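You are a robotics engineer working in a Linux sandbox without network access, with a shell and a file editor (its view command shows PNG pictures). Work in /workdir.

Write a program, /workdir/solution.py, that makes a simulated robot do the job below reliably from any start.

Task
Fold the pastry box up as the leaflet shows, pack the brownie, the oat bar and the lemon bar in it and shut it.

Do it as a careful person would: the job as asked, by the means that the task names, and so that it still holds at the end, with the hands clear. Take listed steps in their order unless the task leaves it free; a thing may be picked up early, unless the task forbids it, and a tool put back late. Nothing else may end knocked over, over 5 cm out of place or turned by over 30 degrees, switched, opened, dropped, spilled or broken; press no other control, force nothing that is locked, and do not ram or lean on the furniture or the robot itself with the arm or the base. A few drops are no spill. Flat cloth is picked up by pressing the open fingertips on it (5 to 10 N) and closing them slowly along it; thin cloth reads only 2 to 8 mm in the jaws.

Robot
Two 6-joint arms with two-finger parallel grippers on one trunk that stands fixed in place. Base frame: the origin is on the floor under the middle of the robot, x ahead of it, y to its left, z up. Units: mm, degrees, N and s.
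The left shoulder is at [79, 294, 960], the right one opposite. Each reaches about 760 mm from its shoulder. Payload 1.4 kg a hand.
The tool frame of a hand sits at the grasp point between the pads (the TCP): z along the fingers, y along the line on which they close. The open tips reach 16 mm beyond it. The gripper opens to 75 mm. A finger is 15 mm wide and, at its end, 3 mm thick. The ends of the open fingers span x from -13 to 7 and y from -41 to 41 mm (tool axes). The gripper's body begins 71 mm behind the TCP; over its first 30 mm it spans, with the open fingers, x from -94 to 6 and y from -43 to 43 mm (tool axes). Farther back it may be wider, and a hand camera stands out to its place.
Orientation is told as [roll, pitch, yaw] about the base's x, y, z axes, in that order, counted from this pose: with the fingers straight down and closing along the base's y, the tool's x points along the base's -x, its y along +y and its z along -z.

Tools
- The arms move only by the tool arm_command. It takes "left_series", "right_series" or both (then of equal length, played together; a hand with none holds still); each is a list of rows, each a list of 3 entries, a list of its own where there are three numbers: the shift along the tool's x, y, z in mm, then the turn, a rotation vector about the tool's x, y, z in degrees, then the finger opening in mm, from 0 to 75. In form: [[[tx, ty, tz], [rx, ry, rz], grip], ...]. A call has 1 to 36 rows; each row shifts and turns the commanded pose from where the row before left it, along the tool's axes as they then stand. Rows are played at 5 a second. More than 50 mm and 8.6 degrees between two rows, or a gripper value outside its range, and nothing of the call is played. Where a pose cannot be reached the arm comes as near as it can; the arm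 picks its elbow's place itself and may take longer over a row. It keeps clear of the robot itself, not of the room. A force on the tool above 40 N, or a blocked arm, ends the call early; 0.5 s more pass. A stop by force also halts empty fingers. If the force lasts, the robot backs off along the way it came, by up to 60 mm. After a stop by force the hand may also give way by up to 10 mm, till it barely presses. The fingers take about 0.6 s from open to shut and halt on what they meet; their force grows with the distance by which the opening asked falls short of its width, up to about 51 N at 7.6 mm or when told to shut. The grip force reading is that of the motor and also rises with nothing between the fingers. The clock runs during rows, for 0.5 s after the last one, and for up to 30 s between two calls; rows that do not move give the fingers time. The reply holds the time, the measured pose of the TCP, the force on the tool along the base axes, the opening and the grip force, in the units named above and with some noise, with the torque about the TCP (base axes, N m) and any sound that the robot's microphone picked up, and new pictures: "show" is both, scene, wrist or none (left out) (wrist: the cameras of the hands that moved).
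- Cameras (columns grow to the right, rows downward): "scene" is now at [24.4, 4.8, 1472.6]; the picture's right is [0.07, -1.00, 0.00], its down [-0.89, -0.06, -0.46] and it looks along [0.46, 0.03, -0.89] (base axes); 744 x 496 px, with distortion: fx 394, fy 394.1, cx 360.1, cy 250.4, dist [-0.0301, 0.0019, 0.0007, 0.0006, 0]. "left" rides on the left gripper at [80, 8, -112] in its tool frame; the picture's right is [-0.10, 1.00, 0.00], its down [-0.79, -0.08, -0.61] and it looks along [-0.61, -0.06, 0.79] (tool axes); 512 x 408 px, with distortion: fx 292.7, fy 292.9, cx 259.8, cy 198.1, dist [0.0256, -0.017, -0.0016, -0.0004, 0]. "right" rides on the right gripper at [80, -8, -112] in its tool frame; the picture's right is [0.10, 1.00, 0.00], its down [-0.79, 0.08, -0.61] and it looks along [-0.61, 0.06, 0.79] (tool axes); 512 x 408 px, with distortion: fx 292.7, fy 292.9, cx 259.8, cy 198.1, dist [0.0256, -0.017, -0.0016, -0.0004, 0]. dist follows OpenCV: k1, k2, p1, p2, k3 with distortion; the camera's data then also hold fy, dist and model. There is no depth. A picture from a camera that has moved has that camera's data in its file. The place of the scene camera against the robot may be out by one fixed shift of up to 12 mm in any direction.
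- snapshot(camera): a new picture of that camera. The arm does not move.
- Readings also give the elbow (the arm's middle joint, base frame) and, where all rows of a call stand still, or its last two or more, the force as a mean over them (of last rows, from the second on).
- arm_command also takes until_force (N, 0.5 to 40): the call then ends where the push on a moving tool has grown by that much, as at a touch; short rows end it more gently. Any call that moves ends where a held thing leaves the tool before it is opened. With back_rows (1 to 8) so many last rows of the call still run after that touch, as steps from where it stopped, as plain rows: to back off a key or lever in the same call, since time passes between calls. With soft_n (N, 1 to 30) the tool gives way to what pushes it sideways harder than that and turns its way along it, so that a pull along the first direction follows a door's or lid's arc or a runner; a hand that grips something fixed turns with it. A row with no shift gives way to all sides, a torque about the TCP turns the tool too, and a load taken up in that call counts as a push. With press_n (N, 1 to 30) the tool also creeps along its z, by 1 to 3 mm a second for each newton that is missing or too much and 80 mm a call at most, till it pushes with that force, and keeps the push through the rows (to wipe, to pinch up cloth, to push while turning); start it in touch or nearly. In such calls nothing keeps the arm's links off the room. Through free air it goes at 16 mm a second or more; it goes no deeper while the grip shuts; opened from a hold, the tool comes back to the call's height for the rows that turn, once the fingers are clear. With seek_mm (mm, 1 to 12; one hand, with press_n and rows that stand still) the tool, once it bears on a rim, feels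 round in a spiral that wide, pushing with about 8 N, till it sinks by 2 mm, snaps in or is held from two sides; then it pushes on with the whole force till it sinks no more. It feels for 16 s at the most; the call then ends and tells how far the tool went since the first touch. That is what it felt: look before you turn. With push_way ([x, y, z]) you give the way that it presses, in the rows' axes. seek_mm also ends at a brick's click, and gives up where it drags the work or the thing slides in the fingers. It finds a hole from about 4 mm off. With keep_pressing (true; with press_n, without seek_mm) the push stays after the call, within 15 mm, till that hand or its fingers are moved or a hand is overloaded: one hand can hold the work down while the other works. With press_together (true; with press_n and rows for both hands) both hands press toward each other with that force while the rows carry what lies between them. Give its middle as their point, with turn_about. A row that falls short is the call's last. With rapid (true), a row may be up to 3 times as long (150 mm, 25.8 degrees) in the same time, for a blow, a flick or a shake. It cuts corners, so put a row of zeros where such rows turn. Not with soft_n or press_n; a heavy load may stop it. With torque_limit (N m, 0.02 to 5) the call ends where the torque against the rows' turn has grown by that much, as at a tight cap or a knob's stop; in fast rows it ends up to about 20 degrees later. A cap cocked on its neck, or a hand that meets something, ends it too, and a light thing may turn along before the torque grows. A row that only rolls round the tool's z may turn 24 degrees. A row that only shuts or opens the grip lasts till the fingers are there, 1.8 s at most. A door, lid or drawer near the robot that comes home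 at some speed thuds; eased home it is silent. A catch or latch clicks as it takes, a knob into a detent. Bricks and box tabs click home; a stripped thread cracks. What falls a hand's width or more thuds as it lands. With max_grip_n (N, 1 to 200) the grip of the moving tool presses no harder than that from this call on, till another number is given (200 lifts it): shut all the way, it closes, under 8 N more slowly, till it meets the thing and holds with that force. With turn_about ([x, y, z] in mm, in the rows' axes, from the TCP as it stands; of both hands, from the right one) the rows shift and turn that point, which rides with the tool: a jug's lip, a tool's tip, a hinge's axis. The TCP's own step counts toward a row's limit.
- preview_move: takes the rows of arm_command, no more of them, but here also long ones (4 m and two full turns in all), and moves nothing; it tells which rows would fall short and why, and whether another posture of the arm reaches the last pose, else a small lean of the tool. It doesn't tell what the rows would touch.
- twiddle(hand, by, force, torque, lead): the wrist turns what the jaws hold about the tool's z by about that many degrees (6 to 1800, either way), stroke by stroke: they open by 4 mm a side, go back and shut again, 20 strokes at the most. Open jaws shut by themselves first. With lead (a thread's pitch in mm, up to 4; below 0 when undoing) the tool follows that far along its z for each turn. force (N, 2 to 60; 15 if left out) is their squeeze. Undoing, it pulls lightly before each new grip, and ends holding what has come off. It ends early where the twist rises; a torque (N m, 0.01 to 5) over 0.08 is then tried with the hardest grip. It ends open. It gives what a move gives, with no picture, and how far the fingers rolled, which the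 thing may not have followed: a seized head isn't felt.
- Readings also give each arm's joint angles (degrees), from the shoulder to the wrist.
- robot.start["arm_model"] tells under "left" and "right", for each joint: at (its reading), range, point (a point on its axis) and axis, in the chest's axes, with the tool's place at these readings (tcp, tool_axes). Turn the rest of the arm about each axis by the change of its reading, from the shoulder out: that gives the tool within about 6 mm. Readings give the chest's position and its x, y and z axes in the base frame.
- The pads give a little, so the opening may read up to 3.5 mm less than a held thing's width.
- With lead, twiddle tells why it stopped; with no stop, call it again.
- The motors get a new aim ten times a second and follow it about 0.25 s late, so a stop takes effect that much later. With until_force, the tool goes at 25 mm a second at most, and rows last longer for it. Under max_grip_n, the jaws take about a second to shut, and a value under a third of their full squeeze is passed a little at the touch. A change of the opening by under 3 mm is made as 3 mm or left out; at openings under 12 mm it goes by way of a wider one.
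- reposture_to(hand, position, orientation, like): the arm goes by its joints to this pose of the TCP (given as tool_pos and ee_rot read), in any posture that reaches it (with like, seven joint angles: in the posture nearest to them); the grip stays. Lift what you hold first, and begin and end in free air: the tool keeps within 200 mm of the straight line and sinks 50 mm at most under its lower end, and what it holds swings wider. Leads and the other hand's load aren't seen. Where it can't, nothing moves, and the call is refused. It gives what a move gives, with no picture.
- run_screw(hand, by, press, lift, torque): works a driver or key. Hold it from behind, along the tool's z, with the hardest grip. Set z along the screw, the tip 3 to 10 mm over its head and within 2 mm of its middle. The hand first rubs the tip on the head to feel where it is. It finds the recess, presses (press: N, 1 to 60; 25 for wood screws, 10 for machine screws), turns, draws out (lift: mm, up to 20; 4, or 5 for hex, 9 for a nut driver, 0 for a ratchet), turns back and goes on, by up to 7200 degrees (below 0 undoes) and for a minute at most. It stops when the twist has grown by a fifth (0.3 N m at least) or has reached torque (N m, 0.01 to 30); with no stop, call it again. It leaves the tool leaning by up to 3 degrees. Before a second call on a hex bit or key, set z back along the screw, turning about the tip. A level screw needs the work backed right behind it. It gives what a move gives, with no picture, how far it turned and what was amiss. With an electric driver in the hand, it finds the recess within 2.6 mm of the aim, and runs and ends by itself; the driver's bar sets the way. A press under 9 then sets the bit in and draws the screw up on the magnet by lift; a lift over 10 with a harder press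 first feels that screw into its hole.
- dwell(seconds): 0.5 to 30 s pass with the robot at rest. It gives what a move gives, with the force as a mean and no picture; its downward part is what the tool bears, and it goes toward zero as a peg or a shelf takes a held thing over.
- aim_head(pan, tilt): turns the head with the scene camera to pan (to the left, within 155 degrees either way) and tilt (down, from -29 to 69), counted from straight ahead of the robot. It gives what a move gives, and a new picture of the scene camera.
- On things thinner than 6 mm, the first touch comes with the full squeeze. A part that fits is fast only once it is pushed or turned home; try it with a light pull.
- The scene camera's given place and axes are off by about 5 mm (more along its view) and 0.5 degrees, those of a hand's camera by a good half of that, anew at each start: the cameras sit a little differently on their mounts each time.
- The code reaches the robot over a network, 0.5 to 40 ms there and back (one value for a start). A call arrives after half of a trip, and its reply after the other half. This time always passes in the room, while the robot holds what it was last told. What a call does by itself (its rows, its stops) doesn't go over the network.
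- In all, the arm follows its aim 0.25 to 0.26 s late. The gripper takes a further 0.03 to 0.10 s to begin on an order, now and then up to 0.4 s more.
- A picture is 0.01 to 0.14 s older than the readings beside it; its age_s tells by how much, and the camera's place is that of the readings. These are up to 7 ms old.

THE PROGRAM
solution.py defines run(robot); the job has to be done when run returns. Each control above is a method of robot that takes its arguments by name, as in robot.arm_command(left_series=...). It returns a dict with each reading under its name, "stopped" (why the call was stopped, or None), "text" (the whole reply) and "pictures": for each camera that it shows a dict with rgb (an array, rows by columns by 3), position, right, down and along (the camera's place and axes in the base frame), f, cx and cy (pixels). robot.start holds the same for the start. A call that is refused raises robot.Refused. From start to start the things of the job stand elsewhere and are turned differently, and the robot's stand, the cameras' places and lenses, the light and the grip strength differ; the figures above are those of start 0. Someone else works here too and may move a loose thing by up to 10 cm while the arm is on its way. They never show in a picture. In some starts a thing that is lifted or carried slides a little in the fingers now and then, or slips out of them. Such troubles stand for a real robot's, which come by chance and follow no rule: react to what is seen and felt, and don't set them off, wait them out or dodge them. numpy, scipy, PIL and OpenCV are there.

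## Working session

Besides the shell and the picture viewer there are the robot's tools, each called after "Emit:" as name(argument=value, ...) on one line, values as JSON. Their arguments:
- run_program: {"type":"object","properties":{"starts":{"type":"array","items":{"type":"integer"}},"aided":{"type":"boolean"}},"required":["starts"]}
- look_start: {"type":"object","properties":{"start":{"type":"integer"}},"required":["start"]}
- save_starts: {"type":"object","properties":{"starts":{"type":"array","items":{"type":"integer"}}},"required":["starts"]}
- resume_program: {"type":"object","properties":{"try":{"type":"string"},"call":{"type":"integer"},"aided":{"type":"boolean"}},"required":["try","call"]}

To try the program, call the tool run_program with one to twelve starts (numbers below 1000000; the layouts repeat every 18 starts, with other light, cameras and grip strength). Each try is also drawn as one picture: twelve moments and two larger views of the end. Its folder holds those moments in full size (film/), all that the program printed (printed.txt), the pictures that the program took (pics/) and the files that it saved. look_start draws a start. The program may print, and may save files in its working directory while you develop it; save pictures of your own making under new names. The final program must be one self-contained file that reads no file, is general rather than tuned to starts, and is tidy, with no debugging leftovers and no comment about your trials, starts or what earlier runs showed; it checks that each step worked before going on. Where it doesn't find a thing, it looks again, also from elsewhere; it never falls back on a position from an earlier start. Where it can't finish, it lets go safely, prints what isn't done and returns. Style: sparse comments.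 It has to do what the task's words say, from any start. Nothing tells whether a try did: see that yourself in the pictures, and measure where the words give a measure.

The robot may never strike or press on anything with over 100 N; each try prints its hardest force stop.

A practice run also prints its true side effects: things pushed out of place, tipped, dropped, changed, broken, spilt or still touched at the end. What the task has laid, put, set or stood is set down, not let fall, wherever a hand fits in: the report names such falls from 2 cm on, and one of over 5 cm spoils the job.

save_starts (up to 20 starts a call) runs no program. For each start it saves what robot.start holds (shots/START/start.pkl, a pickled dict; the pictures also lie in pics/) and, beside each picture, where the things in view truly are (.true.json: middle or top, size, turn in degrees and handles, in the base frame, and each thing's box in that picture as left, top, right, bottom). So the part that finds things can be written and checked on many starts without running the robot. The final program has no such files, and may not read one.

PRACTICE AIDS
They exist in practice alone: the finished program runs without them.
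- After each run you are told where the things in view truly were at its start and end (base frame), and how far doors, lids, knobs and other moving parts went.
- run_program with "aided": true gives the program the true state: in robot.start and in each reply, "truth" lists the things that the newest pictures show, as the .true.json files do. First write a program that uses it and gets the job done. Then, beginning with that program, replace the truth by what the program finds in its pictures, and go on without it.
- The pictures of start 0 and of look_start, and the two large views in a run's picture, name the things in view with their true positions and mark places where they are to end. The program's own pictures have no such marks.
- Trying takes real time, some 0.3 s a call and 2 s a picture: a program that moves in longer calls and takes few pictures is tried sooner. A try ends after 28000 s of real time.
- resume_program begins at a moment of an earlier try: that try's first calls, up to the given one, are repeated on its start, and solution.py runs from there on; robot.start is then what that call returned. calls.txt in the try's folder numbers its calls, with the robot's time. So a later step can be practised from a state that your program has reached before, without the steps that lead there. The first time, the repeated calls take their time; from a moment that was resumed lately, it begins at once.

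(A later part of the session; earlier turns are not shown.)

Emit:
run_program(starts=[306,307,308,310,312,313,315,316,319,321,322,330], aided=true)

```text
start 306: the program ran to its end; ended at 2326 s after 963 calls; force stops 0; side effects: none; picture: runs/111_start306/film.png
truly, at the start (base frame, mm): pastry box middle [336.0, 138.0, 741.0], turned 28.0 degrees; brownie middle [632.0, -76.0, 752.0], turned -35.0 degrees; pastry box inside top [336.0, 139.0, 743.0], turned 28.0 degrees; oat bar middle [499.0, -116.0, 751.0], turned -102.0 degrees; lemon bar middle [603.0, 98.0, 750.0], turned 63.0 degrees; pastry box left front ear middle [288.0, -26.0, 741.0], turned to -0.0 degrees (shut 90.0, open 0.0); pastry box inner wall middle [422.0, -27.0, 741.0], turned to -0.0 degrees (shut 90.0, open 0.0); pastry box wall top middle [408.0, 0.0, 741.0], turned to -0.0 degrees (shut 90.0, open 0.0); pastry box left side middle [231.0, 82.0, 741.0], turned to 0.0 degrees (shut 90.0, open 0.0); pastry box back wall middle [279.0, 248.0, 741.0], turned to -0.0 degrees (shut 90.0, open 0.0); pastry box front wall middle [394.0, 27.0, 741.0], turned to -0.0 degrees (shut 90.0, open 0.0); pastry box left back ear middle [174.0, 191.0, 741.0], turned to 0.0 degrees (shut 90.0, open 0.0); pastry box right side middle [442.0, 193.0, 741.0], turned to 0.0 degrees (shut 90.0, open 0.0); pastry box right back ear middle [385.0, 301.0, 741.0], turned to 0.0 degrees (shut 90.0, open 0.0); pastry box lid middle [224.0, 353.0, 741.0], turned to 0.0 degrees (shut 90.0, open 0.0); pastry box right front ear middle [499.0, 84.0, 741.0], turned to -0.0 degrees (shut 90.0, open 0.0)
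truly, at the end (base frame, mm): pastry box wall top middle [457.0, -62.0, 797.0], turned to 89.9 degrees (shut 90.0, open 0.0); pastry box front wall middle [457.0, -66.0, 769.0], turned to 89.5 degrees (shut 90.0, open 0.0); pastry box inner wall middle [457.0, -58.0, 769.0], turned to 89.4 degrees (shut 90.0, open 0.0); pastry box lid flap middle [457.0, -54.0, 769.0], turned to 86.3 degrees (shut 90.0, open 0.0); pastry box lid middle [451.0, 38.0, 794.0], turned to 93.5 degrees (shut 90.0, open 0.0); pastry box right side middle [543.0, 37.0, 769.0], turned to 89.6 degrees (shut 90.0, open 0.0); pastry box left lid wing middle [365.0, 30.0, 773.0], turned to 92.0 degrees (shut 90.0, open 0.0); pastry box left side middle [360.0, 26.0, 769.0], turned to 89.6 degrees (shut 90.0, open 0.0); pastry box back wall middle [446.0, 129.0, 769.0], turned to 87.8 degrees (shut 90.0, open 0.0); box leaflet middle [572.0, 465.0, 873.0], turned -46.0 degrees; lid middle [789.0, 174.0, 856.0], turned -45.0 degrees; takeaway cup middle [788.0, 173.0, 796.0], turned -45.0 degrees
truly, parts that move: pastry box left front ear turns from 90 (shut) to 0 (open) degrees: -0 at the start, -31.7 to 151.9 on the way, 89.6 at the end; pastry box inner wall turns from 90 (shut) to 0 (open) degrees: -0 at the start, -0 to 134.7 on the way, 89.4 at the end; pastry box wall top turns from 90 (shut) to 0 (open) degrees: -0 at the start, -3.7 to 91.2 on the way, 89.9 at the end; pastry box left side turns from 90 (shut) to 0 (open) degrees: 0 at the start, 0 to 149.1 on the way, 89.6 at the end; pastry box back wall turns from 90 (shut) to 0 (open) degrees: -0 at the start, -2.3 to 90.4 on the way, 87.8 at the end; pastry box front wall turns from 90 (shut) to 0 (open) degrees: -0 at the start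, -1.8 to 90.5 on the way, 89.5 at the end; pastry box left back ear turns from 90 (shut) to 0 (open) degrees: 0 at the start, -32.2 to 151.2 on the way, 89.5 at the end; pastry box right side turns from 90 (shut) to 0 (open) degrees: 0 at the start, 0 to 149.7 on the way, 89.6 at the end

start 307: the program ran to its end; ended at 2010 s after 808 calls; force stops 1, the hardest at 40 N; side effects: bake lemon broken; picture: runs/111_start307/film.png
truly, at the start (base frame, mm): pastry box middle [335.0, 121.0, 741.0], turned -16.0 degrees; brownie middle [541.0, -214.0, 752.0], turned -152.0 degrees; pastry box inside top [336.0, 122.0, 743.0], turned -16.0 degrees; oat bar middle [490.0, -334.0, 751.0], turned 0.0 degrees; lemon bar middle [442.0, -108.0, 750.0], turned 35.0 degrees; pastry box front wall middle [300.0, 2.0, 741.0], turned to -0.0 degrees (shut 90.0, open 0.0); pastry box wall top middle [292.0, -28.0, 741.0], turned to -0.0 degrees (shut 90.0, open 0.0); pastry box left side middle [221.0, 154.0, 741.0], turned to 0.0 degrees (shut 90.0, open 0.0); pastry box right side middle [450.0, 87.0, 741.0], turned to 0.0 degrees (shut 90.0, open 0.0); pastry box left front ear middle [187.0, 37.0, 741.0], turned to -0.0 degrees (shut 90.0, open 0.0); pastry box inner wall middle [283.0, -57.0, 741.0], turned to -0.0 degrees (shut 90.0, open 0.0); pastry box right front ear middle [415.0, -30.0, 741.0], turned to -0.0 degrees (shut 90.0, open 0.0); pastry box back wall middle [370.0, 240.0, 741.0], turned to -0.0 degrees (shut 90.0, open 0.0); pastry box left back ear middle [256.0, 272.0, 741.0], turned to 0.0 degrees (shut 90.0, open 0.0); pastry box right back ear middle [484.0, 205.0, 741.0], turned to 0.0 degrees (shut 90.0, open 0.0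); box leaflet middle [645.0, 81.0, 873.0], turned -97.0 degrees
truly, at the end (base frame, mm): pastry box lid middle [364.0, -113.0, 793.0], turned to 92.6 degrees (shut 90.0, open 0.0); pastry box wall top middle [383.0, -210.0, 797.0], turned to 89.3 degrees (shut 90.0, open 0.0); pastry box inner wall middle [382.0, -207.0, 769.0], turned to 90.0 degrees (shut 90.0, open 0.0); pastry box lid flap middle [382.0, -203.0, 767.0], turned to 87.5 degrees (shut 90.0, open 0.0); pastry box right lid wing middle [450.0, -99.0, 771.0], turned to 88.2 degrees (shut 90.0, open 0.0); pastry box left lid wing middle [280.0, -133.0, 771.0], turned to 92.4 degrees (shut 90.0, open 0.0); pastry box front wall middle [384.0, -214.0, 769.0], turned to 89.5 degrees (shut 90.0, open 0.0); pastry box right side middle [455.0, -101.0, 769.0], turned to 89.5 degrees (shut 90.0, open 0.0); pastry box left side middle [275.0, -136.0, 769.0], turned to 89.5 degrees (shut 90.0, open 0.0); pastry box back wall middle [346.0, -23.0, 769.0], turned to 89.4 degrees (shut 90.0, open 0.0); lid middle [681.0, -235.0, 856.0], turned -90.0 degrees; box leaflet middle [645.0, 81.0, 873.0], turned -97.0 degrees; lid middle [680.0, -354.0, 856.0], turned -10.0 degrees; takeaway cup middle [680.0, -355.0, 796.0], turned -10.0 degrees
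truly, parts that move: pastry box front wall turns from 90 (shut) to 0 (open) degrees: -0 at the start, -0.4 to 90.6 on the way, 89.5 at the end; pastry box wall top turns from 90 (shut) to 0 (open) degrees: -0 at the start, -2.5 to 90.6 on the way, 89.3 at the end; pastry box left side turns from 90 (shut) to 0 (open) degrees: 0 at the start, 0 to 147.8 on the way, 89.5 at the end; pastry box right side turns from 90 (shut) to 0 (open) degrees: 0 at the start, 0 to 150.3 on the way, 89.5 at the end; pastry box left front ear turns from 90 (shut) to 0 (open) degrees: -0 at the start, -27.8 to 151.4 on the way, 89.6 at the end; pastry box inner wall turns from 90 (shut) to 0 (open) degrees: -0 at the start, -0 to 134.5 on the way, 90 at the end; pastry box right front ear turns from 90 (shut) to 0 (open) degrees: -0 at the start, -36.7 to 151.1 on the way, 89.6 at the end; pastry box back wall turns from 90 (shut) to 0 (open) degrees: -0 at the start, -3.1 to 90.4 on the way, 89.4 at the end

start 308: the program ran to its end; ended at 2300 s after 914 calls; force stops 0; side effects: none; picture: runs/111_start308/film.png
truly, at the start (base frame, mm): pastry box middle [286.0, 210.0, 741.0], turned 75.0 degrees; brownie middle [563.0, -30.0, 752.0], turned 125.0 degrees; pastry box inside top [285.0, 210.0, 743.0], turned 75.0 degrees; oat bar middle [406.0, -30.0, 751.0], turned 30.0 degrees; lemon bar middle [585.0, 156.0, 750.0], turned 17.0 degrees; pastry box right side middle [316.0, 325.0, 741.0], turned to -0.0 degrees (shut 90.0, open 0.0); pastry box left side middle [256.0, 94.0, 741.0], turned to 0.0 degrees (shut 90.0, open 0.0); pastry box left front ear middle [375.0, 64.0, 741.0], turned to -0.0 degrees (shut 90.0, open 0.0); pastry box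 front wall middle [407.0, 179.0, 741.0], turned to -0.0 degrees (shut 90.0, open 0.0); pastry box right front ear middle [435.0, 294.0, 741.0], turned to -0.0 degrees (shut 90.0, open 0.0); pastry box back wall middle [166.0, 241.0, 741.0], turned to -0.0 degrees (shut 90.0, open 0.0); pastry box right back ear middle [198.0, 356.0, 741.0], turned to 0.0 degrees (shut 90.0, open 0.0); pastry box wall top middle [436.0, 171.0, 741.0], turned to -0.0 degrees (shut 90.0, open 0.0); pastry box inner wall middle [466.0, 163.0, 741.0], turned to -0.0 degrees (shut 90.0, open 0.0); box leaflet middle [433.0, 561.0, 873.0], turned -34.0 degrees; lid middle [719.0, 316.0, 856.0], turned -45.0 degrees
truly, at the end (base frame, mm): pastry box middle [393.0, 139.0, 741.0], turned 17.0 degrees; pastry box inside top [393.0, 140.0, 743.0], turned 17.0 degrees; pastry box wall top middle [420.0, 49.0, 796.0], turned to 92.0 degrees (shut 90.0, open 0.0); pastry box front wall middle [421.0, 46.0, 769.0], turned to 89.5 degrees (shut 90.0, open 0.0); pastry box inner wall middle [419.0, 53.0, 769.0], turned to 87.2 degrees (shut 90.0, open 0.0); pastry box left side middle [305.0, 112.0, 769.0], turned to 89.6 degrees (shut 90.0, open 0.0); pastry box left lid wing middle [243.0, 337.0, 806.0], turned to 92.4 degrees (shut 90.0, open 0.0); pastry box left back ear middle [306.0, 210.0, 769.0], turned to 89.7 degrees (shut 90.0, open 0.0); pastry box lid middle [324.0, 365.0, 784.0], turned to 5.5 degrees (shut 90.0, open 0.0); pastry box right back ear middle [425.0, 247.0, 769.0], turned to 86.9 degrees (shut 90.0, open 0.0); pastry box back wall middle [357.0, 257.0, 748.0], turned to 13.4 degrees (shut 90.0, open 0.0); pastry box right lid wing middle [427.0, 400.0, 785.0], turned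 to 0.1 degrees (shut 90.0, open 0.0); pastry box lid flap middle [293.0, 469.0, 821.0], turned to -0.3 degrees (shut 90.0, open 0.0); pastry box right side middle [481.0, 165.0, 769.0], turned to 89.6 degrees (shut 90.0, open 0.0); box leaflet middle [433.0, 561.0, 873.0], turned -34.0 degrees
truly, parts that move: pastry box right side turns from 90 (shut) to 0 (open) degrees: -0 at the start, -0 to 149.1 on the way, 89.6 at the end; pastry box left side turns from 90 (shut) to 0 (open) degrees: 0 at the start, 0 to 148.1 on the way, 89.6 at the end; pastry box left front ear turns from 90 (shut) to 0 (open) degrees: -0 at the start, -27.8 to 151.1 on the way, 89.6 at the end; pastry box front wall turns from 90 (shut) to 0 (open) degrees: -0 at the start, -1.4 to 90.5 on the way, 89.5 at the end; pastry box right front ear turns from 90 (shut) to 0 (open) degrees: -0 at the start, -31.8 to 151.4 on the way, 89.6 at the end; pastry box back wall turns from 90 (shut) to 0 (open) degrees: -0 at the start, -2.9 to 37.5 on the way, 13.4 at the end; pastry box right back ear turns from 90 (shut) to 0 (open) degrees: 0 at the start, -32.2 to 147.6 on the way, 86.9 at the end; pastry box wall top turns from 90 (shut) to 0 (open) degrees: -0 at the start, -3.4 to 93.2 on the way, 92 at the end

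start 310: the program ran to its end; ended at 2183 s after 882 calls; force stops 0; side effects: none; picture: runs/111_start310/film.png
truly, at the start (base frame, mm): pastry box middle [351.0, 167.0, 741.0], turned 32.0 degrees; brownie middle [517.0, -109.0, 752.0], turned -89.0 degrees; pastry box inside top [350.0, 168.0, 743.0], turned 32.0 degrees; oat bar middle [585.0, 28.0, 751.0], turned -85.0 degrees; lemon bar middle [698.0, 66.0, 750.0], turned -113.0 degrees; pastry box left side middle [250.0, 104.0, 741.0], turned to 0.0 degrees (shut 90.0, open 0.0); pastry box left front ear middle [314.0, 0.0, 741.0], turned to -0.0 degrees (shut 90.0, open 0.0); pastry box back wall middle [286.0, 272.0, 741.0], turned to -0.0 degrees (shut 90.0, open 0.0); pastry box left back ear middle [185.0, 208.0, 741.0], turned to 0.0 degrees (shut 90.0, open 0.0); pastry box front wall middle [416.0, 61.0, 741.0], turned to -0.0 degrees (shut 90.0, open 0.0); pastry box wall top middle [432.0, 35.0, 741.0], turned to -0.0 degrees (shut 90.0, open 0.0); pastry box right side middle [452.0, 229.0, 741.0], turned to 0.0 degrees (shut 90.0, open 0.0); pastry box inner wall middle [448.0, 9.0, 741.0], turned to -0.0 degrees (shut 90.0, open 0.0); pastry box right back ear middle [388.0, 333.0, 741.0], turned to 0.0 degrees (shut 90.0, open 0.0); pastry box right front ear middle [517.0, 125.0, 741.0], turned to -0.0 degrees (shut 90.0, open 0.0); pastry box lid middle [223.0, 374.0, 741.0], turned to 0.0 degrees (shut 90.0, open 0.0)
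truly, at the end (base frame, mm): pastry box middle [471.0, 7.0, 741.0], turned 32.0 degrees; pastry box lid middle [467.0, 14.0, 797.0], turned to 91.9 degrees (shut 90.0, open 0.0); pastry box wall top middle [521.0, -72.0, 797.0], turned to 89.2 degrees (shut 90.0, open 0.0); pastry box lid flap middle [516.0, -65.0, 775.0], turned to 87.8 degrees (shut 90.0, open 0.0); pastry box inner wall middle [519.0, -69.0, 770.0], turned to 90.1 degrees (shut 90.0, open 0.0); pastry box left lid wing middle [396.0, -36.0, 775.0], turned to 91.2 degrees (shut 90.0, open 0.0); pastry box front wall middle [522.0, -75.0, 769.0], turned to 89.5 degrees (shut 90.0, open 0.0); pastry box right lid wing middle [544.0, 57.0, 775.0], turned to 88.1 degrees (shut 90.0, open 0.0); pastry box left side middle [393.0, -41.0, 769.0], turned to 89.5 degrees (shut 90.0, open 0.0); pastry box right side middle [549.0, 56.0, 769.0], turned to 89.5 degrees (shut 90.0, open 0.0); pastry box left front ear middle [468.0, -105.0, 769.0], turned to 89.6 degrees (shut 90.0, open 0.0); pastry box back wall middle [419.0, 90.0, 769.0], turned to 87.7 degrees (shut 90.0, open 0.0); lid middle [825.0, 210.0, 856.0], turned -45.0 degrees; takeaway cup middle [824.0, 209.0, 796.0], turned -45.0 degrees
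truly, parts that move: pastry box left side turns from 90 (shut) to 0 (open) degrees: 0 at the start, 0 to 149.3 on the way, 89.5 at the end; pastry box left front ear turns from 90 (shut) to 0 (open) degrees: -0 at the start, -32.7 to 151.7 on the way, 89.6 at the end; pastry box back wall turns from 90 (shut) to 0 (open) degrees: -0 at the start, -2.4 to 90.4 on the way, 87.7 at the end; pastry box left back ear turns from 90 (shut) to 0 (open) degrees: 0 at the start, -33.2 to 152.1 on the way, 89.5 at the end; pastry box front wall turns from 90 (shut) to 0 (open) degrees: -0 at the start, -0.1 to 90.5 on the way, 89.5 at the end; pastry box wall top turns from 90 (shut) to 0 (open) degrees: -0 at the start, -2.5 to 90.7 on the way, 89.2 at the end; pastry box right side turns from 90 (shut) to 0 (open) degrees: 0 at the start, 0 to 149.3 on the way, 89.5 at the end; pastry box inner wall turns from 90 (shut) to 0 (open) degrees: -0 at the start, -0 to 134.8 on the way, 90.1 at the end

start 312: the program ran to its end; ended at 2264 s after 930 calls; force stops 0; side effects: none; picture: runs/111_start312/film.png
truly, at the start (base frame, mm): pastry box middle [329.0, 299.0, 741.0], turned 58.0 degrees; brownie middle [596.0, 111.0, 752.0], turned 174.0 degrees; pastry box inside top [327.0, 300.0, 743.0], turned 58.0 degrees; oat bar middle [579.0, 2.0, 751.0], turned -35.0 degrees; lemon bar middle [448.0, -18.0, 750.0], turned 109.0 degrees; pastry box left side middle [265.0, 198.0, 741.0], turned to -0.0 degrees (shut 90.0, open 0.0); pastry box front wall middle [434.0, 232.0, 741.0], turned to -0.0 degrees (shut 90.0, open 0.0); pastry box left front ear middle [368.0, 132.0, 741.0], turned to -0.0 degrees (shut 90.0, open 0.0); pastry box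 wall top middle [460.0, 215.0, 741.0], turned to 0.0 degrees (shut 90.0, open 0.0); pastry box left back ear middle [162.0, 264.0, 741.0], turned to 0.0 degrees (shut 90.0, open 0.0); pastry box back wall middle [224.0, 365.0, 741.0], turned to -0.0 degrees (shut 90.0, open 0.0); pastry box inner wall middle [485.0, 199.0, 741.0], turned to 0.0 degrees (shut 90.0, open 0.0); pastry box right side middle [393.0, 399.0, 741.0], turned to 0.0 degrees (shut 90.0, open 0.0); pastry box right front ear middle [496.0, 333.0, 741.0], turned to -0.0 degrees (shut 90.0, open 0.0); pastry box right back ear middle [289.0, 465.0, 741.0], turned to 0.0 degrees (shut 90.0, open 0.0); box leaflet middle [471.0, 522.0, 873.0], turned -43.0 degrees
truly, at the end (base frame, mm): pastry box middle [461.0, 88.0, 741.0], turned 23.0 degrees; pastry box left front ear middle [440.0, -22.0, 769.0], turned to 89.6 degrees (shut 90.0, open 0.0); pastry box wall top middle [498.0, 2.0, 797.0], turned to 88.3 degrees (shut 90.0, open 0.0); pastry box front wall middle [499.0, -1.0, 769.0], turned to 89.5 degrees (shut 90.0, open 0.0); pastry box inner wall middle [496.0, 5.0, 770.0], turned to 91.0 degrees (shut 90.0, open 0.0); pastry box lid flap middle [495.0, 9.0, 770.0], turned to 86.6 degrees (shut 90.0, open 0.0); pastry box left side middle [377.0, 52.0, 769.0], turned to 89.6 degrees (shut 90.0, open 0.0); pastry box left lid wing middle [381.0, 58.0, 773.0], turned to 92.3 degrees (shut 90.0, open 0.0); pastry box lid middle [459.0, 94.0, 795.0], turned to 93.2 degrees (shut 90.0, open 0.0); pastry box back wall middle [423.0, 178.0, 769.0], turned to 87.8 degrees (shut 90.0, open 0.0); pastry box right side middle [546.0, 124.0, 769.0], turned to 89.6 degrees (shut 90.0, open 0.0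); box leaflet middle [471.0, 522.0, 873.0], turned -43.0 degrees; lid middle [719.0, 245.0, 856.0], turned -45.0 degrees; takeaway cup middle [718.0, 244.0, 796.0], turned -45.0 degrees; takeaway cup middle [803.0, 159.0, 796.0], turned 35.0 degrees
truly, parts that move: pastry box left side turns from 90 (shut) to 0 (open) degrees: -0 at the start, -0 to 149.1 on the way, 89.6 at the end; pastry box front wall turns from 90 (shut) to 0 (open) degrees: -0 at the start, -0.1 to 90.6 on the way, 89.5 at the end; pastry box left front ear turns from 90 (shut) to 0 (open) degrees: -0 at the start, -31.6 to 151.4 on the way, 89.6 at the end; pastry box wall top turns from 90 (shut) to 0 (open) degrees: 0 at the start, -2.7 to 89.9 on the way, 88.3 at the end; pastry box left back ear turns from 90 (shut) to 0 (open) degrees: 0 at the start, -32.1 to 147.1 on the way, 89.5 at the end; pastry box back wall turns from 90 (shut) to 0 (open) degrees: -0 at the start, -2.8 to 90.4 on the way, 87.8 at the end; pastry box inner wall turns from 90 (shut) to 0 (open) degrees: 0 at the start, 0 to 136.2 on the way, 91 at the end; pastry box right side turns from 90 (shut) to 0 (open) degrees: 0 at the start, 0 to 149.8 on the way, 89.6 at the end

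start 313: the program ran to its end; ended at 1810 s after 751 calls; force stops 0; side effects: none; picture: runs/111_start313/film.png
truly, at the start (base frame, mm): pastry box middle [448.0, -140.0, 741.0], turned -19.0 degrees; brownie middle [516.0, -426.0, 752.0], turned 151.0 degrees; pastry box inside top [448.0, -138.0, 743.0], turned -19.0 degrees; oat bar middle [296.0, -421.0, 751.0], turned 109.0 degrees; lemon bar middle [653.0, -423.0, 750.0], turned 103.0 degrees; pastry box left side middle [335.0, -101.0, 741.0], turned to 0.0 degrees (shut 90.0, open 0.0); pastry box inner wall middle [388.0, -315.0, 741.0], turned to -0.0 degrees (shut 90.0, open 0.0); pastry box left back ear middle [374.0, 15.0, 741.0], turned to 0.0 degrees (shut 90.0, open 0.0); pastry box left front ear middle [296.0, -218.0, 741.0], turned to -0.0 degrees (shut 90.0, open 0.0); pastry box wall top middle [398.0, -287.0, 741.0], turned to -0.0 degrees (shut 90.0, open 0.0); pastry box front wall middle [408.0, -257.0, 741.0], turned to -0.0 degrees (shut 90.0, open 0.0); pastry box back wall middle [487.0, -22.0, 741.0], turned to -0.0 degrees (shut 90.0, open 0.0); pastry box right front ear middle [521.0, -294.0, 741.0], turned to -0.0 degrees (shut 90.0, open 0.0); pastry box left lid wing middle [424.0, 129.0, 741.0], turned to 0.0 degrees (shut 90.0, open 0.0); pastry box lid middle [526.0, 91.0, 741.0], turned to 0.0 degrees (shut 90.0, open 0.0); pastry box right side middle [560.0, -178.0, 741.0], turned to 0.0 degrees (shut 90.0, open 0.0)
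truly, at the end (base frame, mm): pastry box wall top middle [407.0, -220.0, 797.0], turned to 89.3 degrees (shut 90.0, open 0.0); pastry box lid middle [384.0, -122.0, 796.0], turned to 92.8 degrees (shut 90.0, open 0.0); pastry box front wall middle [407.0, -223.0, 769.0], turned to 89.5 degrees (shut 90.0, open 0.0); pastry box inner wall middle [406.0, -216.0, 769.0], turned to 90.0 degrees (shut 90.0, open 0.0); pastry box lid flap middle [405.0, -212.0, 772.0], turned to 87.0 degrees (shut 90.0, open 0.0); pastry box right lid wing middle [468.0, -105.0, 774.0], turned to 92.3 degrees (shut 90.0, open 0.0); pastry box right side middle [475.0, -108.0, 769.0], turned to 89.5 degrees (shut 90.0, open 0.0); pastry box back wall middle [363.0, -33.0, 769.0], turned to 87.7 degrees (shut 90.0, open 0.0); box leaflet middle [803.0, -112.0, 873.0], turned -99.0 degrees; lid middle [781.0, -435.0, 856.0], turned -90.0 degrees; takeaway cup middle [780.0, -435.0, 796.0], turned -90.0 degrees
truly, parts that move: pastry box left side turns from 90 (shut) to 0 (open) degrees: 0 at the start, 0 to 147.9 on the way, 89.5 at the end; pastry box inner wall turns from 90 (shut) to 0 (open) degrees: -0 at the start, -0 to 132.4 on the way, 90 at the end; pastry box left back ear turns from 90 (shut) to 0 (open) degrees: 0 at the start, -27.8 to 151.4 on the way, 89.5 at the end; pastry box left front ear turns from 90 (shut) to 0 (open) degrees: -0 at the start, -27.8 to 151.9 on the way, 89.6 at the end; pastry box wall top turns from 90 (shut) to 0 (open) degrees: -0 at the start, -2.7 to 90.6 on the way, 89.3 at the end; pastry box front wall turns from 90 (shut) to 0 (open) degrees: -0 at the start, -0.1 to 90.5 on the way, 89.5 at the end; pastry box back wall turns from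 90 (shut) to 0 (open) degrees: -0 at the start, -2.8 to 90.4 on the way, 87.7 at the end; pastry box right front ear turns from 90 (shut) to 0 (open) degrees: -0 at the start, -32.8 to 151.8 on the way, 89.6 at the end

start 315: the program ran to its end; ended at 3611 s after 1471 calls; force stops 1, the hardest at 40 N; side effects: none; picture: runs/111_start315/film.png
truly, at the start (base frame, mm): pastry box middle [325.0, 56.0, 741.0], turned 44.0 degrees; brownie middle [555.0, -131.0, 752.0], turned -48.0 degrees; pastry box inside top [324.0, 57.0, 743.0], turned 44.0 degrees; oat bar middle [572.0, 9.0, 751.0], turned -74.0 degrees; lemon bar middle [681.0, 84.0, 750.0], turned 59.0 degrees; pastry box left front ear middle [325.0, -115.0, 741.0], turned to -0.0 degrees (shut 90.0, open 0.0); pastry box left side middle [239.0, -27.0, 741.0], turned to -0.0 degrees (shut 90.0, open 0.0); pastry box front wall middle [411.0, -33.0, 741.0], turned to -0.0 degrees (shut 90.0, open 0.0); pastry box wall top middle [433.0, -55.0, 741.0], turned to -0.0 degrees (shut 90.0, open 0.0); pastry box inner wall middle [454.0, -77.0, 741.0], turned to -0.0 degrees (shut 90.0, open 0.0); pastry box back wall middle [238.0, 145.0, 741.0], turned to -0.0 degrees (shut 90.0, open 0.0); pastry box right back ear middle [325.0, 227.0, 741.0], turned to 0.0 degrees (shut 90.0, open 0.0); pastry box right side middle [410.0, 139.0, 741.0], turned to 0.0 degrees (shut 90.0, open 0.0); pastry box lid middle [155.0, 231.0, 741.0], turned to 0.0 degrees (shut 90.0, open 0.0); pastry box right lid wing middle [231.0, 309.0, 741.0], turned to 0.0 degrees (shut 90.0, open 0.0); pastry box right front ear middle [496.0, 51.0, 741.0], turned to -0.0 degrees (shut 90.0, open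 0.0)
truly, at the end (base frame, mm): pastry box middle [492.0, -193.0, 741.0], turned -21.0 degrees; brownie middle [439.0, -156.0, 755.0], turned -109.0 degrees; pastry box inside top [492.0, -191.0, 743.0], turned -21.0 degrees; oat bar middle [504.0, -232.0, 754.0], turned -17.0 degrees; lemon bar middle [200.0, 476.0, 750.0], turned 160.0 degrees; pastry box wall top middle [459.0, -281.0, 797.0], turned to 88.7 degrees (shut 90.0, open 0.0); espresso cup middle [308.0, 654.0, 768.0], turned -45.0 degrees; pastry box front wall middle [458.0, -284.0, 769.0], turned to 89.5 degrees (shut 90.0, open 0.0); pastry box left side middle [406.0, -161.0, 769.0], turned to 89.5 degrees (shut 90.0, open 0.0); pastry box right side middle [578.0, -225.0, 769.0], turned to 89.5 degrees (shut 90.0, open 0.0); pastry box left back ear middle [466.0, -83.0, 769.0], turned to 88.0 degrees (shut 90.0, open 0.0); pastry box right back ear middle [583.0, -127.0, 769.0], turned to 88.3 degrees (shut 90.0, open 0.0); pastry box back wall middle [534.0, -81.0, 757.0], turned to 34.8 degrees (shut 90.0, open 0.0); box leaflet middle [541.0, 371.0, 873.0], turned -41.0 degrees; pastry box left lid wing middle [481.0, 23.0, 853.0], turned to 92.2 degrees (shut 90.0, open 0.0); pastry box lid middle [566.0, 4.0, 834.0], turned to 7.1 degrees (shut 90.0, open 0.0)
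truly, parts that move: pastry box left front ear turns from 90 (shut) to 0 (open) degrees: -0 at the start, -31.1 to 151 on the way, 89.6 at the end; pastry box left side turns from 90 (shut) to 0 (open) degrees: -0 at the start, -0 to 149 on the way, 89.5 at the end; pastry box front wall turns from 90 (shut) to 0 (open) degrees: -0 at the start, -0.1 to 90.5 on the way, 89.5 at the end; pastry box wall top turns from 90 (shut) to 0 (open) degrees: -0 at the start, -2.6 to 92.3 on the way, 88.7 at the end; pastry box inner wall turns from 90 (shut) to 0 (open) degrees: -0 at the start, -0 to 128.7 on the way, 90.6 at the end; pastry box back wall turns from 90 (shut) to 0 (open) degrees: -0 at the start, -1.8 to 90.4 on the way, 34.8 at the end; pastry box right back ear turns from 90 (shut) to 0 (open) degrees: 0 at the start, -32.5 to 151.4 on the way, 88.3 at the end; pastry box right side turns from 90 (shut) to 0 (open) degrees: 0 at the start, 0 to 149.2 on the way, 89.5 at the end

start 316: the program ran to its end; ended at 1873 s after 756 calls; force stops 0; side effects: none; picture: runs/111_start316/film.png
truly, at the start (base frame, mm): pastry box middle [316.0, 97.0, 741.0], turned 54.0 degrees; brownie middle [430.0, -159.0, 752.0], turned 54.0 degrees; pastry box inside top [314.0, 98.0, 743.0], turned 54.0 degrees; oat bar middle [571.0, -197.0, 751.0], turned 179.0 degrees; lemon bar middle [646.0, 17.0, 750.0], turned 26.0 degrees; pastry box right side middle [386.0, 194.0, 741.0], turned to 0.0 degrees (shut 90.0, open 0.0); pastry box back wall middle [215.0, 171.0, 741.0], turned to -0.0 degrees (shut 90.0, open 0.0); pastry box front wall middle [416.0, 24.0, 741.0], turned to -0.0 degrees (shut 90.0, open 0.0); pastry box left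 front ear middle [345.0, -71.0, 741.0], turned to -0.0 degrees (shut 90.0, open 0.0); pastry box left side middle [245.0, 1.0, 741.0], turned to 0.0 degrees (shut 90.0, open 0.0); pastry box right back ear middle [286.0, 266.0, 741.0], turned to 0.0 degrees (shut 90.0, open 0.0); pastry box wall top middle [441.0, 6.0, 741.0], turned to -0.0 degrees (shut 90.0, open 0.0); pastry box right front ear middle [485.0, 122.0, 741.0], turned to -0.0 degrees (shut 90.0, open 0.0); pastry box inner wall middle [466.0, -12.0, 741.0], turned to -0.0 degrees (shut 90.0, open 0.0); pastry box lid middle [119.0, 241.0, 741.0], turned to 0.0 degrees (shut 90.0, open 0.0); pastry box right lid wing middle [180.0, 331.0, 741.0], turned to 0.0 degrees (shut 90.0, open 0.0)
truly, at the end (base frame, mm): pastry box lid middle [440.0, -6.0, 793.0], turned to 92.3 degrees (shut 90.0, open 0.0); pastry box wall top middle [480.0, -96.0, 797.0], turned to 89.2 degrees (shut 90.0, open 0.0); pastry box inner wall middle [479.0, -93.0, 769.0], turned to 90.0 degrees (shut 90.0, open 0.0); pastry box lid flap middle [477.0, -89.0, 767.0], turned to 87.8 degrees (shut 90.0, open 0.0); pastry box left lid wing middle [363.0, -43.0, 771.0], turned to 91.6 degrees (shut 90.0, open 0.0); pastry box front wall middle [482.0, -99.0, 769.0], turned to 89.5 degrees (shut 90.0, open 0.0); pastry box left side middle [359.0, -48.0, 769.0], turned to 89.5 degrees (shut 90.0, open 0.0); pastry box left front ear middle [423.0, -121.0, 769.0], turned to 89.6 degrees (shut 90.0, open 0.0); pastry box right lid wing middle [522.0, 27.0, 771.0], turned to 88.1 degrees (shut 90.0, open 0.0); pastry box right side middle [526.0, 27.0, 769.0], turned to 89.5 degrees (shut 90.0, open 0.0); pastry box back wall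 middle [403.0, 78.0, 769.0], turned to 89.7 degrees (shut 90.0, open 0.0); lid middle [754.0, 139.0, 856.0], turned -45.0 degrees; takeaway cup middle [753.0, 138.0, 796.0], turned -45.0 degrees; takeaway cup middle [838.0, 53.0, 796.0], turned 35.0 degrees
truly, parts that move: pastry box right side turns from 90 (shut) to 0 (open) degrees: 0 at the start, 0 to 149 on the way, 89.5 at the end; pastry box back wall turns from 90 (shut) to 0 (open) degrees: -0 at the start, -2.5 to 90.4 on the way, 89.7 at the end; pastry box front wall turns from 90 (shut) to 0 (open) degrees: -0 at the start, -0.1 to 90.6 on the way, 89.5 at the end; pastry box left front ear turns from 90 (shut) to 0 (open) degrees: -0 at the start, -27.8 to 151.6 on the way, 89.6 at the end; pastry box left side turns from 90 (shut) to 0 (open) degrees: 0 at the start, 0 to 148.1 on the way, 89.5 at the end; pastry box right back ear turns from 90 (shut) to 0 (open) degrees: 0 at the start, -31.8 to 151.8 on the way, 90 at the end; pastry box wall top turns from 90 (shut) to 0 (open) degrees: -0 at the start, -2.3 to 90.7 on the way, 89.2 at the end; pastry box right front ear turns from 90 (shut) to 0 (open) degrees: -0 at the start, -31.3 to 151.6 on the way, 89.6 at the end

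start 319: the program ran to its end; ended at 2303 s after 958 calls; force stops 0; side effects: bake lemon broken; picture: runs/111_start319/film.png
truly, at the start (base frame, mm): pastry box middle [329.0, 127.0, 741.0], turned 69.0 degrees; brownie middle [712.0, -9.0, 752.0], turned -95.0 degrees; pastry box inside top [328.0, 128.0, 743.0], turned 69.0 degrees; oat bar middle [534.0, -65.0, 751.0], turned 26.0 degrees; lemon bar middle [611.0, -128.0, 750.0], turned 114.0 degrees; pastry box back wall middle [213.0, 172.0, 741.0], turned to -0.0 degrees (shut 90.0, open 0.0); pastry box left side middle [286.0, 16.0, 741.0], turned to 0.0 degrees (shut 90.0, open 0.0); pastry box right side middle [372.0, 238.0, 741.0], turned to 0.0 degrees (shut 90.0, open 0.0); pastry box front wall middle [445.0, 82.0, 741.0], turned to -0.0 degrees (shut 90.0, open 0.0); pastry box left back ear middle [172.0, 60.0, 741.0], turned to 0.0 degrees (shut 90.0, open 0.0); pastry box right back ear middle [258.0, 282.0, 741.0], turned to 0.0 degrees (shut 90.0, open 0.0); pastry box wall top middle [474.0, 71.0, 741.0], turned to -0.0 degrees (shut 90.0, open 0.0); pastry box left front ear middle [401.0, -28.0, 741.0], turned to -0.0 degrees (shut 90.0, open 0.0); pastry box right front ear middle [487.0, 194.0, 741.0], turned to -0.0 degrees (shut 90.0, open 0.0); pastry box inner wall middle [502.0, 60.0, 741.0], turned to -0.0 degrees (shut 90.0, open 0.0); pastry box lid middle [103.0, 215.0, 741.0], turned to -0.0 degrees (shut 90.0, open 0.0)
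truly, at the end (base frame, mm): pastry box lid middle [502.0, 94.0, 795.0], turned to 92.9 degrees (shut 90.0, open 0.0); pastry box left front ear middle [500.0, -24.0, 769.0], turned to 89.6 degrees (shut 90.0, open 0.0); pastry box wall top middle [554.0, 8.0, 797.0], turned to 88.7 degrees (shut 90.0, open 0.0); pastry box front wall middle [555.0, 5.0, 769.0], turned to 89.5 degrees (shut 90.0, open 0.0); pastry box inner wall middle [552.0, 11.0, 770.0], turned to 90.6 degrees (shut 90.0, open 0.0); pastry box lid flap middle [549.0, 15.0, 771.0], turned to 86.9 degrees (shut 90.0, open 0.0); pastry box left lid wing middle [429.0, 46.0, 774.0], turned to 90.2 degrees (shut 90.0, open 0.0); pastry box left side middle [427.0, 40.0, 769.0], turned to 89.5 degrees (shut 90.0, open 0.0); pastry box right lid wing middle [579.0, 136.0, 774.0], turned to 88.1 degrees (shut 90.0, open 0.0); pastry box right side middle [584.0, 135.0, 769.0], turned to 89.5 degrees (shut 90.0, open 0.0); pastry box back wall middle [455.0, 171.0, 769.0], turned to 87.7 degrees (shut 90.0, open 0.0); takeaway cup middle [788.0, 173.0, 796.0], turned -45.0 degrees; box leaflet middle [583.0, 435.0, 873.0], turned -49.0 degrees; lid middle [872.0, 90.0, 856.0], turned 35.0 degrees; takeaway cup middle [873.0, 88.0, 796.0], turned 35.0 degrees
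truly, parts that move: pastry box back wall turns from 90 (shut) to 0 (open) degrees: -0 at the start, -2.5 to 90.4 on the way, 87.7 at the end; pastry box left side turns from 90 (shut) to 0 (open) degrees: 0 at the start, 0 to 148.8 on the way, 89.5 at the end; pastry box right side turns from 90 (shut) to 0 (open) degrees: 0 at the start, 0 to 149.3 on the way, 89.5 at the end; pastry box front wall turns from 90 (shut) to 0 (open) degrees: -0 at the start, -1.1 to 90.5 on the way, 89.5 at the end; pastry box left back ear turns from 90 (shut) to 0 (open) degrees: 0 at the start, -31 to 151.8 on the way, 89.6 at the end; pastry box right back ear turns from 90 (shut) to 0 (open) degrees: 0 at the start, -32.9 to 151.6 on the way, 90 at the end; pastry box wall top turns from 90 (shut) to 0 (open) degrees: -0 at the start, -3.3 to 90.5 on the way, 88.7 at the end; pastry box left front ear turns from 90 (shut) to 0 (open) degrees: -0 at the start, -30.5 to 151.8 on the way, 89.6 at the end

start 321: the program ran to its end; ended at 1282 s after 529 calls; force stops 3, the hardest at 57 N; side effects: none; picture: runs/111_start321/film.png
truly, at the start (base frame, mm): pastry box middle [379.0, -87.0, 741.0], turned 9.0 degrees; brownie middle [605.0, -350.0, 752.0], turned 143.0 degrees; pastry box inside top [378.0, -85.0, 743.0], turned 9.0 degrees; oat bar middle [507.0, -350.0, 751.0], turned 73.0 degrees; lemon bar middle [574.0, -503.0, 750.0], turned -17.0 degrees; pastry box left back ear middle [242.0, 17.0, 741.0], turned to 0.0 degrees (shut 90.0, open 0.0); pastry box left side middle [261.0, -104.0, 741.0], turned to -0.0 degrees (shut 90.0, open 0.0); pastry box back wall middle [360.0, 36.0, 741.0], turned to -0.0 degrees (shut 90.0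, open 0.0); pastry box left lid wing middle [234.0, 141.0, 741.0], turned to 0.0 degrees (shut 90.0, open 0.0); pastry box lid middle [342.0, 154.0, 741.0], turned to 0.0 degrees (shut 90.0, open 0.0); pastry box left front ear middle [279.0, -226.0, 741.0], turned to -0.0 degrees (shut 90.0, open 0.0); pastry box right back ear middle [478.0, 53.0, 741.0], turned to 0.0 degrees (shut 90.0, open 0.0); pastry box right side middle [496.0, -69.0, 741.0], turned to 0.0 degrees (shut 90.0, open 0.0); pastry box front wall middle [397.0, -209.0, 741.0], turned to -0.0 degrees (shut 90.0, open 0.0); pastry box inner wall middle [406.0, -270.0, 741.0], turned to -0.0 degrees (shut 90.0, open 0.0); pastry box wall top middle [402.0, -240.0, 741.0], turned to -0.0 degrees (shut 90.0, open 0.0)
truly, at the end (base frame, mm): pastry box middle [318.0, -139.0, 742.0], turned 5.0 degrees; brownie middle [605.0, -350.0, 752.0], turned 143.0 degrees; pastry box inside top [318.0, -137.0, 743.0], turned 5.0 degrees; oat bar middle [473.0, -489.0, 751.0], turned 30.0 degrees; lemon bar middle [574.0, -503.0, 750.0], turned -17.0 degrees; pastry box inner wall middle [333.0, -311.0, 765.0], turned to 54.8 degrees (shut 90.0, open 0.0); pastry box right front ear middle [388.0, -227.0, 770.0], turned to 88.7 degrees (shut 90.0, open 0.0); pastry box wall top middle [331.0, -293.0, 742.0], turned to 1.3 degrees (shut 90.0, open 0.0); pastry box left front ear middle [263.0, -238.0, 770.0], turned to 88.3 degrees (shut 90.0, open 0.0); pastry box front wall middle [328.0, -263.0, 742.0], turned to 0.8 degrees (shut 90.0, open 0.0); pastry box lid flap middle [287.0, 217.0, 742.0], turned to 0.0 degrees (shut 90.0, open 0.0); pastry box lid middle [297.0, 103.0, 741.0], turned to 0.0 degrees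 (shut 90.0, open 0.0); pastry box right lid wing middle [405.0, 117.0, 742.0], turned to 0.7 degrees (shut 90.0, open 0.0); pastry box right side middle [410.0, -131.0, 769.0], turned to 88.5 degrees (shut 90.0, open 0.0); pastry box left side middle [226.0, -147.0, 769.0], turned to 88.3 degrees (shut 90.0, open 0.0); pastry box left lid wing middle [188.0, 98.0, 742.0], turned to 0.0 degrees (shut 90.0, open 0.0)
truly, parts that move: pastry box left back ear turns from 90 (shut) to 0 (open) degrees: 0 at the start, -30.9 to 146.3 on the way, 84.8 at the end; pastry box left side turns from 90 (shut) to 0 (open) degrees: -0 at the start, -0 to 148.8 on the way, 88.3 at the end; pastry box back wall turns from 90 (shut) to 0 (open) degrees: -0 at the start, -1.9 to 0.2 on the way, -0 at the end; pastry box left lid wing turns from 90 (shut) to 0 (open) degrees: 0 at the start, 0 to 0 on the way, 0 at the end; pastry box lid turns from 90 (shut) to 0 (open) degrees: 0 at the start, 0 to 1.5 on the way, 0 at the end; pastry box left front ear turns from 90 (shut) to 0 (open) degrees: -0 at the start, -30.4 to 151.1 on the way, 88.3 at the end; pastry box right back ear turns from 90 (shut) to 0 (open) degrees: 0 at the start, -35 to 146.4 on the way, 85.2 at the end; pastry box right side turns from 90 (shut) to 0 (open) degrees: 0 at the start, 0 to 149.7 on the way, 88.5 at the end

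start 322: the program ran to its end; ended at 2644 s after 1102 calls; force stops 0; side effects: bake box front is still touched; bake box inner is still touched; picture: runs/111_start322/film.png
truly, at the start (base frame, mm): pastry box middle [409.0, 101.0, 741.0], turned 18.0 degrees; brownie middle [652.0, 145.0, 752.0], turned 91.0 degrees; pastry box inside top [409.0, 103.0, 743.0], turned 18.0 degrees; oat bar middle [557.0, -181.0, 751.0], turned -92.0 degrees; lemon bar middle [674.0, -67.0, 750.0], turned 155.0 degrees; pastry box left front ear middle [334.0, -52.0, 741.0], turned to -0.0 degrees (shut 90.0, open 0.0); pastry box lid flap middle [298.0, 441.0, 741.0], turned to 0.0 degrees (shut 90.0, open 0.0); espresso cup middle [343.0, 689.0, 768.0], turned -45.0 degrees; pastry box inner wall middle [467.0, -75.0, 741.0], turned to -0.0 degrees (shut 90.0, open 0.0); pastry box wall top middle [458.0, -46.0, 741.0], turned to -0.0 degrees (shut 90.0, open 0.0); pastry box front wall middle [448.0, -17.0, 741.0], turned to -0.0 degrees (shut 90.0, open 0.0); pastry box left side middle [296.0, 64.0, 741.0], turned to 0.0 degrees (shut 90.0, open 0.0); espresso cup middle [258.0, 774.0, 768.0], turned 95.0 degrees; pastry box lid middle [334.0, 332.0, 741.0], turned to 0.0 degrees (shut 90.0, open 0.0); pastry box right lid wing middle [436.0, 370.0, 741.0], turned to 0.0 degrees (shut 90.0, open 0.0); espresso cup middle [417.0, 764.0, 768.0], turned 25.0 degrees
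truly, at the end (base frame, mm): pastry box middle [483.0, 116.0, 742.0], turned 41.0 degrees; brownie middle [466.0, 80.0, 755.0], turned -49.0 degrees; pastry box inside top [482.0, 118.0, 743.0], turned 41.0 degrees; oat bar middle [494.0, 38.0, 754.0], turned 41.0 degrees; lemon bar middle [547.0, 106.0, 753.0], turned -174.0 degrees; pastry box inner wall middle [543.0, 49.0, 770.0], turned to 92.8 degrees (shut 90.0, open 0.0); pastry box front wall middle [547.0, 44.0, 769.0], turned to 89.8 degrees (shut 90.0, open 0.0); pastry box wall top middle [545.0, 47.0, 797.0], turned to 87.7 degrees (shut 90.0, open 0.0); pastry box left front ear middle [499.0, 6.0, 768.0], turned to 89.6 degrees (shut 90.0, open 0.0); pastry box left lid wing middle [289.0, 205.0, 847.0], turned to 89.2 degrees (shut 90.0, open 0.0); pastry box lid flap middle [314.0, 308.0, 917.0], turned to 79.0 degrees (shut 90.0, open 0.0); pastry box left side middle [415.0, 56.0, 769.0], turned to 91.0 degrees (shut 90.0, open 0.0); pastry box lid middle [345.0, 273.0, 830.0], turned to 26.7 degrees (shut 90.0, open 0.0); pastry box right side middle [551.0, 177.0, 769.0], turned to 91.3 degrees (shut 90.0, open 0.0); pastry box right back ear middle [467.0, 227.0, 768.0], turned to 89.1 degrees (shut 90.0, open 0.0); pastry box back wall middle [402.0, 208.0, 752.0], turned to 21.6 degrees (shut 90.0, open 0.0)
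truly, parts that move: pastry box left front ear turns from 90 (shut) to 0 (open) degrees: -0 at the start, -33.7 to 151.9 on the way, 89.6 at the end; pastry box lid flap turns from 90 (shut) to 0 (open) degrees: 0 at the start, -20.8 to 133.1 on the way, 79 at the end; pastry box inner wall turns from 90 (shut) to 0 (open) degrees: -0 at the start, -0 to 131.1 on the way, 92.8 at the end; pastry box wall top turns from 90 (shut) to 0 (open) degrees: -0 at the start, -3.3 to 94.9 on the way, 87.7 at the end; pastry box front wall turns from 90 (shut) to 0 (open) degrees: -0 at the start, -1.2 to 90.5 on the way, 89.8 at the end; pastry box left side turns from 90 (shut) to 0 (open) degrees: 0 at the start, 0 to 149.6 on the way, 91 at the end; pastry box lid turns from 90 (shut) to 0 (open) degrees: 0 at the start, -1.5 to 59.6 on the way, 26.7 at the end; pastry box right lid wing turns from 90 (shut) to 0 (open) degrees: 0 at the start, 0 to 154 on the way, 91.1 at the end

start 330: the program ran to its end; ended at 2304 s after 946 calls; force stops 0; side effects: none; picture: runs/111_start330/film.png
truly, at the start (base frame, mm): pastry box middle [329.0, 299.0, 741.0], turned 58.0 degrees; brownie middle [596.0, 111.0, 752.0], turned 174.0 degrees; pastry box inside top [327.0, 300.0, 743.0], turned 58.0 degrees; oat bar middle [579.0, 2.0, 751.0], turned -35.0 degrees; lemon bar middle [448.0, -18.0, 750.0], turned 109.0 degrees; pastry box left side middle [265.0, 198.0, 741.0], turned to -0.0 degrees (shut 90.0, open 0.0); pastry box back wall middle [224.0, 365.0, 741.0], turned to -0.0 degrees (shut 90.0, open 0.0); pastry box front wall middle [434.0, 232.0, 741.0], turned to -0.0 degrees (shut 90.0, open 0.0); pastry box right side middle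 [393.0, 399.0, 741.0], turned to 0.0 degrees (shut 90.0, open 0.0); pastry box left front ear middle [368.0, 132.0, 741.0], turned to -0.0 degrees (shut 90.0, open 0.0); pastry box wall top middle [460.0, 215.0, 741.0], turned to 0.0 degrees (shut 90.0, open 0.0); pastry box right back ear middle [289.0, 465.0, 741.0], turned to 0.0 degrees (shut 90.0, open 0.0); pastry box inner wall middle [485.0, 199.0, 741.0], turned to 0.0 degrees (shut 90.0, open 0.0); pastry box right front ear middle [496.0, 333.0, 741.0], turned to -0.0 degrees (shut 90.0, open 0.0); pastry box lid middle [124.0, 429.0, 741.0], turned to -0.0 degrees (shut 90.0, open 0.0); box leaflet middle [471.0, 522.0, 873.0], turned -43.0 degrees
truly, at the end (base frame, mm): pastry box wall top middle [342.0, -50.0, 796.0], turned to 91.9 degrees (shut 90.0, open 0.0); pastry box front wall middle [342.0, -54.0, 769.0], turned to 89.5 degrees (shut 90.0, open 0.0); pastry box inner wall middle [342.0, -47.0, 769.0], turned to 87.3 degrees (shut 90.0, open 0.0); pastry box lid flap middle [342.0, -42.0, 767.0], turned to 85.6 degrees (shut 90.0, open 0.0); pastry box lid middle [348.0, 50.0, 793.0], turned to 94.2 degrees (shut 90.0, open 0.0); pastry box right side middle [439.0, 37.0, 769.0], turned to 89.6 degrees (shut 90.0, open 0.0); pastry box back wall middle [355.0, 140.0, 769.0], turned to 87.8 degrees (shut 90.0, open 0.0); box leaflet middle [471.0, 522.0, 873.0], turned -43.0 degrees; lid middle [719.0, 245.0, 856.0], turned -45.0 degrees; takeaway cup middle [718.0, 244.0, 796.0], turned -45.0 degrees
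truly, parts that move: pastry box left side turns from 90 (shut) to 0 (open) degrees: -0 at the start, -0 to 148.6 on the way, 89.6 at the end; pastry box back wall turns from 90 (shut) to 0 (open) degrees: -0 at the start, -3.1 to 90.4 on the way, 87.8 at the end; pastry box front wall turns from 90 (shut) to 0 (open) degrees: -0 at the start, -0.4 to 90.5 on the way, 89.5 at the end; pastry box right side turns from 90 (shut) to 0 (open) degrees: 0 at the start, 0 to 150 on the way, 89.6 at the end; pastry box left front ear turns from 90 (shut) to 0 (open) degrees: -0 at the start, -28.4 to 152 on the way, 89.6 at the end; pastry box wall top turns from 90 (shut) to 0 (open) degrees: 0 at the start, -2.6 to 93.3 on the way, 91.9 at the end; pastry box right back ear turns from 90 (shut) to 0 (open) degrees: 0 at the start, -36.3 to 150.6 on the way, 89.5 at the end; pastry box inner wall turns from 90 (shut) to 0 (open) degrees: 0 at the start, 0 to 129.7 on the way, 87.3 at the end
```

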